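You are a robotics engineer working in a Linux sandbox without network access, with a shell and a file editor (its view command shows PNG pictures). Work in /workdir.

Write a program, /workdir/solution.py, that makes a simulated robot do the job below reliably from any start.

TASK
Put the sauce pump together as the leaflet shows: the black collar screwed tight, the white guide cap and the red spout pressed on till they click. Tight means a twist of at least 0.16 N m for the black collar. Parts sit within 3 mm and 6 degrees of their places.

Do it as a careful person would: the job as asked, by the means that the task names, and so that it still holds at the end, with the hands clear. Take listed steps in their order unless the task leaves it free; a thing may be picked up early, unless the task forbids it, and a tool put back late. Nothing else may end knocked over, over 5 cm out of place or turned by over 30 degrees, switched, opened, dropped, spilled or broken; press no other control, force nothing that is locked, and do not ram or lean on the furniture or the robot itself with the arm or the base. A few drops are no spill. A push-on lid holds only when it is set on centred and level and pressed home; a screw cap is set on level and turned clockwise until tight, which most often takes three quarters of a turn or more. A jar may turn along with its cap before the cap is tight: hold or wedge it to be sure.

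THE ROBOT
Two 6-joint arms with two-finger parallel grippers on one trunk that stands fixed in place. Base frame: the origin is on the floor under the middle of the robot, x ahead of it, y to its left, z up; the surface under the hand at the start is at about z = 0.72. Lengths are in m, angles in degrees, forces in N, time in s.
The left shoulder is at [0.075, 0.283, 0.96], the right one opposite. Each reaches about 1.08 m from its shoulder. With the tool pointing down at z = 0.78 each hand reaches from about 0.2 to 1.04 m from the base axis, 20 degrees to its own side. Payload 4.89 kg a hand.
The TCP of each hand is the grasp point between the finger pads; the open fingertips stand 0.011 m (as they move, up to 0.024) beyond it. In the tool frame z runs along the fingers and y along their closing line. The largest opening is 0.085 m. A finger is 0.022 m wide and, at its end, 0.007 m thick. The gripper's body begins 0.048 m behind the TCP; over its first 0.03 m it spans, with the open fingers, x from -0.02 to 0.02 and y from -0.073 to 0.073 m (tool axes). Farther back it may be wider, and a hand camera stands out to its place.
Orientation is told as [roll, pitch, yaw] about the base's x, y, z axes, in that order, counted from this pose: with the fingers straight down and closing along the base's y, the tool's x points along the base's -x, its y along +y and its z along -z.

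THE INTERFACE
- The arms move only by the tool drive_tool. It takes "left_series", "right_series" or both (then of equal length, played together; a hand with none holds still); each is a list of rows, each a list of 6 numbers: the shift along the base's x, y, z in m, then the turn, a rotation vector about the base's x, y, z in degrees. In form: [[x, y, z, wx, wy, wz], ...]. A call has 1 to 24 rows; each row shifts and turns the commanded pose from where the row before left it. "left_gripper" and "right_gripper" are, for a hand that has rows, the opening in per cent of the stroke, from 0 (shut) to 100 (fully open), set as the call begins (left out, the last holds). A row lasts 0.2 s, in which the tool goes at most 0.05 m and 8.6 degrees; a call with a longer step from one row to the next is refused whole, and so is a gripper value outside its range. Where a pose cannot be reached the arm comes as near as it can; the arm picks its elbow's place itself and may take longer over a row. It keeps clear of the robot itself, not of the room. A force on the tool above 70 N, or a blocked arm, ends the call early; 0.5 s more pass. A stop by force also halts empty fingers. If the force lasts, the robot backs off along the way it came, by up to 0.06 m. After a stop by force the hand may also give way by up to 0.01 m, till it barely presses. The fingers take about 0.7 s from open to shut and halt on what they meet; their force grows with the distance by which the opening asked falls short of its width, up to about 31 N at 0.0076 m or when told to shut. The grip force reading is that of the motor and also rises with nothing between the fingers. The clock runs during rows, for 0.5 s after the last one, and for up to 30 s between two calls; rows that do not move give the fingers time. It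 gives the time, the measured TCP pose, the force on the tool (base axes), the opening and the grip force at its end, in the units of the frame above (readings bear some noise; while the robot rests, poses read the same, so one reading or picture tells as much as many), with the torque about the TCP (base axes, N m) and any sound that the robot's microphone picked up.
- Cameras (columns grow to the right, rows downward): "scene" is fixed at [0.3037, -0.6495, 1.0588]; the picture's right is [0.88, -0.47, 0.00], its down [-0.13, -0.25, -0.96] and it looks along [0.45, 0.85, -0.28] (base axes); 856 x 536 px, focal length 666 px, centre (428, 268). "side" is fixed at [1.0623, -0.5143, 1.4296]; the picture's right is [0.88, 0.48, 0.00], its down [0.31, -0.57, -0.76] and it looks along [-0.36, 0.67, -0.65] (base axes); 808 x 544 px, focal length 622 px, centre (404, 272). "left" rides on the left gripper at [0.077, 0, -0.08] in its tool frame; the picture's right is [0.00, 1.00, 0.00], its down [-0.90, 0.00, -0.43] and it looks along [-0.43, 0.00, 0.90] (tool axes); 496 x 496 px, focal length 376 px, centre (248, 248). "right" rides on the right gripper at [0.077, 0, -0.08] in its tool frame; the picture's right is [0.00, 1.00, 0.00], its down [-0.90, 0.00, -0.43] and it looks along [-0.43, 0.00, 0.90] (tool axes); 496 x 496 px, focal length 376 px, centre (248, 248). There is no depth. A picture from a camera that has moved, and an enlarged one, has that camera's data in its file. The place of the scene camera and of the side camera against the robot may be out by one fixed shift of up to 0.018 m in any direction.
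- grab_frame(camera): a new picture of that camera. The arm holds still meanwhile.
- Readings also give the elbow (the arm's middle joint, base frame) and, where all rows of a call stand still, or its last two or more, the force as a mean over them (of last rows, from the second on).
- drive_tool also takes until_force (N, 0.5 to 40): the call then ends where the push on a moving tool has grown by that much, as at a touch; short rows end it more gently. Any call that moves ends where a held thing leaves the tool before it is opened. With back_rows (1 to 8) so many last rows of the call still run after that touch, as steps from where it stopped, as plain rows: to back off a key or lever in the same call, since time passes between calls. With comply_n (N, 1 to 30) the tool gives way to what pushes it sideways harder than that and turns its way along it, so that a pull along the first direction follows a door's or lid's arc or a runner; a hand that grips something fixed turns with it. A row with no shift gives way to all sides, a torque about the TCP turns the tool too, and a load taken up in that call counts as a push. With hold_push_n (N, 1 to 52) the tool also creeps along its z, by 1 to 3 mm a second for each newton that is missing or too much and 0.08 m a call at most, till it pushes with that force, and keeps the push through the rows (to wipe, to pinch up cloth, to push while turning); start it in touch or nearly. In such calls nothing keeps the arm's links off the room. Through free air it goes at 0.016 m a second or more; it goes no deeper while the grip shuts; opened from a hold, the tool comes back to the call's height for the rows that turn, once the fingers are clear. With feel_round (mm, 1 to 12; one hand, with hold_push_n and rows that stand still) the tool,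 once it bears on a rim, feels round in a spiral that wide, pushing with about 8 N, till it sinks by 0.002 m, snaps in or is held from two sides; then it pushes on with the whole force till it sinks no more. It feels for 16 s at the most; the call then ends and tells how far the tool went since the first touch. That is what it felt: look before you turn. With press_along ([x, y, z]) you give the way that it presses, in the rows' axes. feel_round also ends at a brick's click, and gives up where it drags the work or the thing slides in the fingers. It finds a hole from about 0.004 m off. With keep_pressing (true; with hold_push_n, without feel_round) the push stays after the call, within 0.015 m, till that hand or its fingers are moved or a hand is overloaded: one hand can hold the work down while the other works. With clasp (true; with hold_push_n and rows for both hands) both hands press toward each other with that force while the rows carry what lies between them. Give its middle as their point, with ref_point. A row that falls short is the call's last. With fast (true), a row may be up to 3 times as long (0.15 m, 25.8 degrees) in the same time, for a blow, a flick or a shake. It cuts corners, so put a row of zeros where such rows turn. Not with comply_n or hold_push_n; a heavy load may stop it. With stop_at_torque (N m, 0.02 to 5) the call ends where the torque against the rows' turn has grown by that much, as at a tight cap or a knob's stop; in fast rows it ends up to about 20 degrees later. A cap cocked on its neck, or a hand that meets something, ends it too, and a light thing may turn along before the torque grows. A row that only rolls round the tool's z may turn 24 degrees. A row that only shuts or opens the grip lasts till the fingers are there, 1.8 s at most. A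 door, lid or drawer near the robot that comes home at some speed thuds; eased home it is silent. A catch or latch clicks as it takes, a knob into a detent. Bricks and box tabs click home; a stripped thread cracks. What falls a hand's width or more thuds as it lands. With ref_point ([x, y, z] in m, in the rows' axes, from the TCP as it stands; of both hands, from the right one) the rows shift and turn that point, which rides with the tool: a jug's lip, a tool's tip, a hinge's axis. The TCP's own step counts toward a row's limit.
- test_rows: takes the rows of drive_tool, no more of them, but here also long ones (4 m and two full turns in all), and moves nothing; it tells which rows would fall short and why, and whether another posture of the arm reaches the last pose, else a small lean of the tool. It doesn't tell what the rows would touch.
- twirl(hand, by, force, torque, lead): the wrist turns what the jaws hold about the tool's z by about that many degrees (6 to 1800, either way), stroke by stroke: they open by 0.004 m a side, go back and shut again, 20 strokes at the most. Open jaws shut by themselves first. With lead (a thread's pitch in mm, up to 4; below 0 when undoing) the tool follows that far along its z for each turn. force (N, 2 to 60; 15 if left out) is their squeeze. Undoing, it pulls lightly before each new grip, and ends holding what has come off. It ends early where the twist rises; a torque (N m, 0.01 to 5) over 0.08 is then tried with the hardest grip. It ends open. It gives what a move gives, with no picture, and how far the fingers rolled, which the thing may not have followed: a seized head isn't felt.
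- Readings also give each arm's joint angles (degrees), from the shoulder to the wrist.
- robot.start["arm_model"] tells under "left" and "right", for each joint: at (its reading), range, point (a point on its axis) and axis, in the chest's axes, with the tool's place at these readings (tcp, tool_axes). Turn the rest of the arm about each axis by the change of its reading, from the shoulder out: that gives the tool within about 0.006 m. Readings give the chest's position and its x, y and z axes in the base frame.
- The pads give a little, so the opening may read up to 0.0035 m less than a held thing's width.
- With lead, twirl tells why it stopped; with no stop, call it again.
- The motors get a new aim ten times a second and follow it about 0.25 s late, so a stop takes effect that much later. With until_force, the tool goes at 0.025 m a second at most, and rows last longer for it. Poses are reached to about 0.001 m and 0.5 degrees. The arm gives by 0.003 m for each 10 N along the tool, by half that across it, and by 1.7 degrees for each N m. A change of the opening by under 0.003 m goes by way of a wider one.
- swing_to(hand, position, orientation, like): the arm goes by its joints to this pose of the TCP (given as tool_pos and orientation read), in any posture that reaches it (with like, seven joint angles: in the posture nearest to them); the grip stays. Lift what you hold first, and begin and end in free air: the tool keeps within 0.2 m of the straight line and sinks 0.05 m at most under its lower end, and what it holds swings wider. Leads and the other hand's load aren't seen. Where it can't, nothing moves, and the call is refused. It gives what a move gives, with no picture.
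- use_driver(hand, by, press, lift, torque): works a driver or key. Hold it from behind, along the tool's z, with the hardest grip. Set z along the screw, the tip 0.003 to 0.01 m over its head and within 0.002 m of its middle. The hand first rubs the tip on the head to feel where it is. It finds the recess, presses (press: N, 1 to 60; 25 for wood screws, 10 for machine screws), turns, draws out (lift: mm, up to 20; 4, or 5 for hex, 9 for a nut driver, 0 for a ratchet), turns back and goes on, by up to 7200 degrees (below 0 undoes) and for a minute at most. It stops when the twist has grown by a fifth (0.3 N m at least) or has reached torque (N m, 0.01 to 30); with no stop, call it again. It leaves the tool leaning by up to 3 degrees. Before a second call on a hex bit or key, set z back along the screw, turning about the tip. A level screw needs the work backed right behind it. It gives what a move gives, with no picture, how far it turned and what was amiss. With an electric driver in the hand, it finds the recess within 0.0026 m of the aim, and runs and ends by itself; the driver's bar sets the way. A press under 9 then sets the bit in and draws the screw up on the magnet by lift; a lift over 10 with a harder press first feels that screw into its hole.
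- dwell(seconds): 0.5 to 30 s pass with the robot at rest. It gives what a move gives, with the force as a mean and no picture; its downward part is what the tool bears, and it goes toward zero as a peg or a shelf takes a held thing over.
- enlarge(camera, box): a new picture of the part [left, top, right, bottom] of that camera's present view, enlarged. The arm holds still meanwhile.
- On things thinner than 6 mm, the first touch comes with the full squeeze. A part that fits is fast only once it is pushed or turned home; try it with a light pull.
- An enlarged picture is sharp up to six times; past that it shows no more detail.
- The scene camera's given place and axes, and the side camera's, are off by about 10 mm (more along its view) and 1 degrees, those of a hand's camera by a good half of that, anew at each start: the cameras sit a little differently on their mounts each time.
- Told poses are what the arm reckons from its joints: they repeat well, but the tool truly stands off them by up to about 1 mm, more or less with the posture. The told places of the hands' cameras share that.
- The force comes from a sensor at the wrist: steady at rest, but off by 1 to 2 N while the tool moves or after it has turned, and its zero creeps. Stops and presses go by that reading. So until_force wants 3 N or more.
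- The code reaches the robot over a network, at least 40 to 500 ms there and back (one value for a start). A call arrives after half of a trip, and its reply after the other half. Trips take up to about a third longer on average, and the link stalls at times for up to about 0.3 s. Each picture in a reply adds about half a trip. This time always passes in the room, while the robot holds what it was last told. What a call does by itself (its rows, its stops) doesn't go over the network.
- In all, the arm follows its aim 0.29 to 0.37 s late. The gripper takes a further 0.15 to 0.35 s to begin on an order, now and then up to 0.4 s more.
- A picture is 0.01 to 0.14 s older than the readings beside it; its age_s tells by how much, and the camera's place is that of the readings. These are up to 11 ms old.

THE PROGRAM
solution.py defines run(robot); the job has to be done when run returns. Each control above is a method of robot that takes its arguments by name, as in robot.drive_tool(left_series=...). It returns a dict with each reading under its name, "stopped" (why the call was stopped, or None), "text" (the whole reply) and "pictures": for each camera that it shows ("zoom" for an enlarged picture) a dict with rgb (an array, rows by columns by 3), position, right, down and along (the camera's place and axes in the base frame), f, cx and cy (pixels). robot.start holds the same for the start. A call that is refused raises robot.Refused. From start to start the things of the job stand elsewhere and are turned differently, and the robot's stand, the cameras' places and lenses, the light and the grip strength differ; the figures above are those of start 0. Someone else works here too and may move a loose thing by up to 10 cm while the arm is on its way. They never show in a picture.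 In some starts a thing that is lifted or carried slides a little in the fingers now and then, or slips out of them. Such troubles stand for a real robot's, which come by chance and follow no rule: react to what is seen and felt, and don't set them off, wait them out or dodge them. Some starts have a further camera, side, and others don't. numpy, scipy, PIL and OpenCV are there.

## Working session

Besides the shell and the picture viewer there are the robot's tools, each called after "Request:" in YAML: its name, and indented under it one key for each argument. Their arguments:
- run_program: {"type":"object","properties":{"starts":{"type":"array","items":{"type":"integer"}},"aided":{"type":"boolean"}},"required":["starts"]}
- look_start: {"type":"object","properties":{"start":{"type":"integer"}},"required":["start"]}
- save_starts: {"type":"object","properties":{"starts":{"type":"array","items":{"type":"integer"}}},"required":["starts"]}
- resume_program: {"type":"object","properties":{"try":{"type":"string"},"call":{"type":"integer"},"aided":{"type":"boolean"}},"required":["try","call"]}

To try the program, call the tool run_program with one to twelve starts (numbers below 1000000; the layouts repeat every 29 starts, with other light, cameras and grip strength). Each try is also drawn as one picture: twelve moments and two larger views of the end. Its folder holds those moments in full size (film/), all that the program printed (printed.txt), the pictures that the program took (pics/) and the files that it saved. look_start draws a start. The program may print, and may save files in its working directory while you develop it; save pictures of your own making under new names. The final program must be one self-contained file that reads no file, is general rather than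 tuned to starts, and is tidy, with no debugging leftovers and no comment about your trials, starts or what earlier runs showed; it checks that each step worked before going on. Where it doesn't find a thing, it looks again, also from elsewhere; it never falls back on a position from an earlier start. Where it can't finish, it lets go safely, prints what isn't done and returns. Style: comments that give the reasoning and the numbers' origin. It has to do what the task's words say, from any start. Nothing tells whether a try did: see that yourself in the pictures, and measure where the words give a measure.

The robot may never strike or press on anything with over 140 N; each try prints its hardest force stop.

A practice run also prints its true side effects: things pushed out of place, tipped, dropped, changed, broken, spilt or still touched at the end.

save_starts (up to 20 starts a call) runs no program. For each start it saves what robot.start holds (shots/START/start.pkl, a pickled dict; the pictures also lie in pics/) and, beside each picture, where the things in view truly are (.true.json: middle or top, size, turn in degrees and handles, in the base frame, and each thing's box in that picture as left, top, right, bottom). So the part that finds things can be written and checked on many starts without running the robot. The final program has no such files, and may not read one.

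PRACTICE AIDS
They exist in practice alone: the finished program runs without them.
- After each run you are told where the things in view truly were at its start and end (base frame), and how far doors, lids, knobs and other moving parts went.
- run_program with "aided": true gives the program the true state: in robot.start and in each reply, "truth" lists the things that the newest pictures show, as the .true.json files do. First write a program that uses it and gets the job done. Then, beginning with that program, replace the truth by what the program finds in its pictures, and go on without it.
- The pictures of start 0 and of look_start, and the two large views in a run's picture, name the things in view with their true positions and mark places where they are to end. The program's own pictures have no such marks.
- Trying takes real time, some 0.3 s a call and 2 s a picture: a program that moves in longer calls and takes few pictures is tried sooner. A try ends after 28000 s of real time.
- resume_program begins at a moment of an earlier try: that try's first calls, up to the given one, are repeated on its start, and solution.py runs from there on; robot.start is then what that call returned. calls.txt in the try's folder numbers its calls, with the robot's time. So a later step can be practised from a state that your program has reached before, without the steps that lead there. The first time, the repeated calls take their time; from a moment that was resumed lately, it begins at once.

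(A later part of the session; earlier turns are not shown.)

View /workdir/tmp/m176.png

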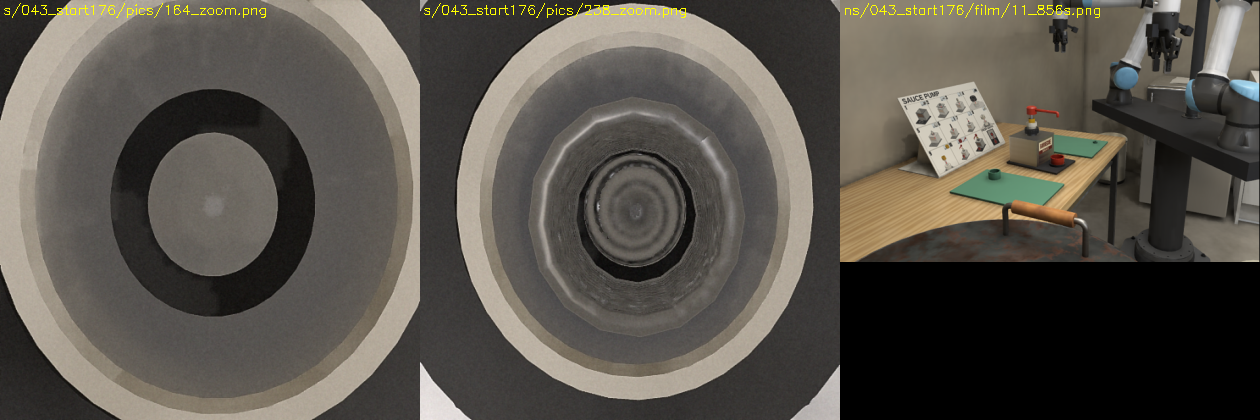

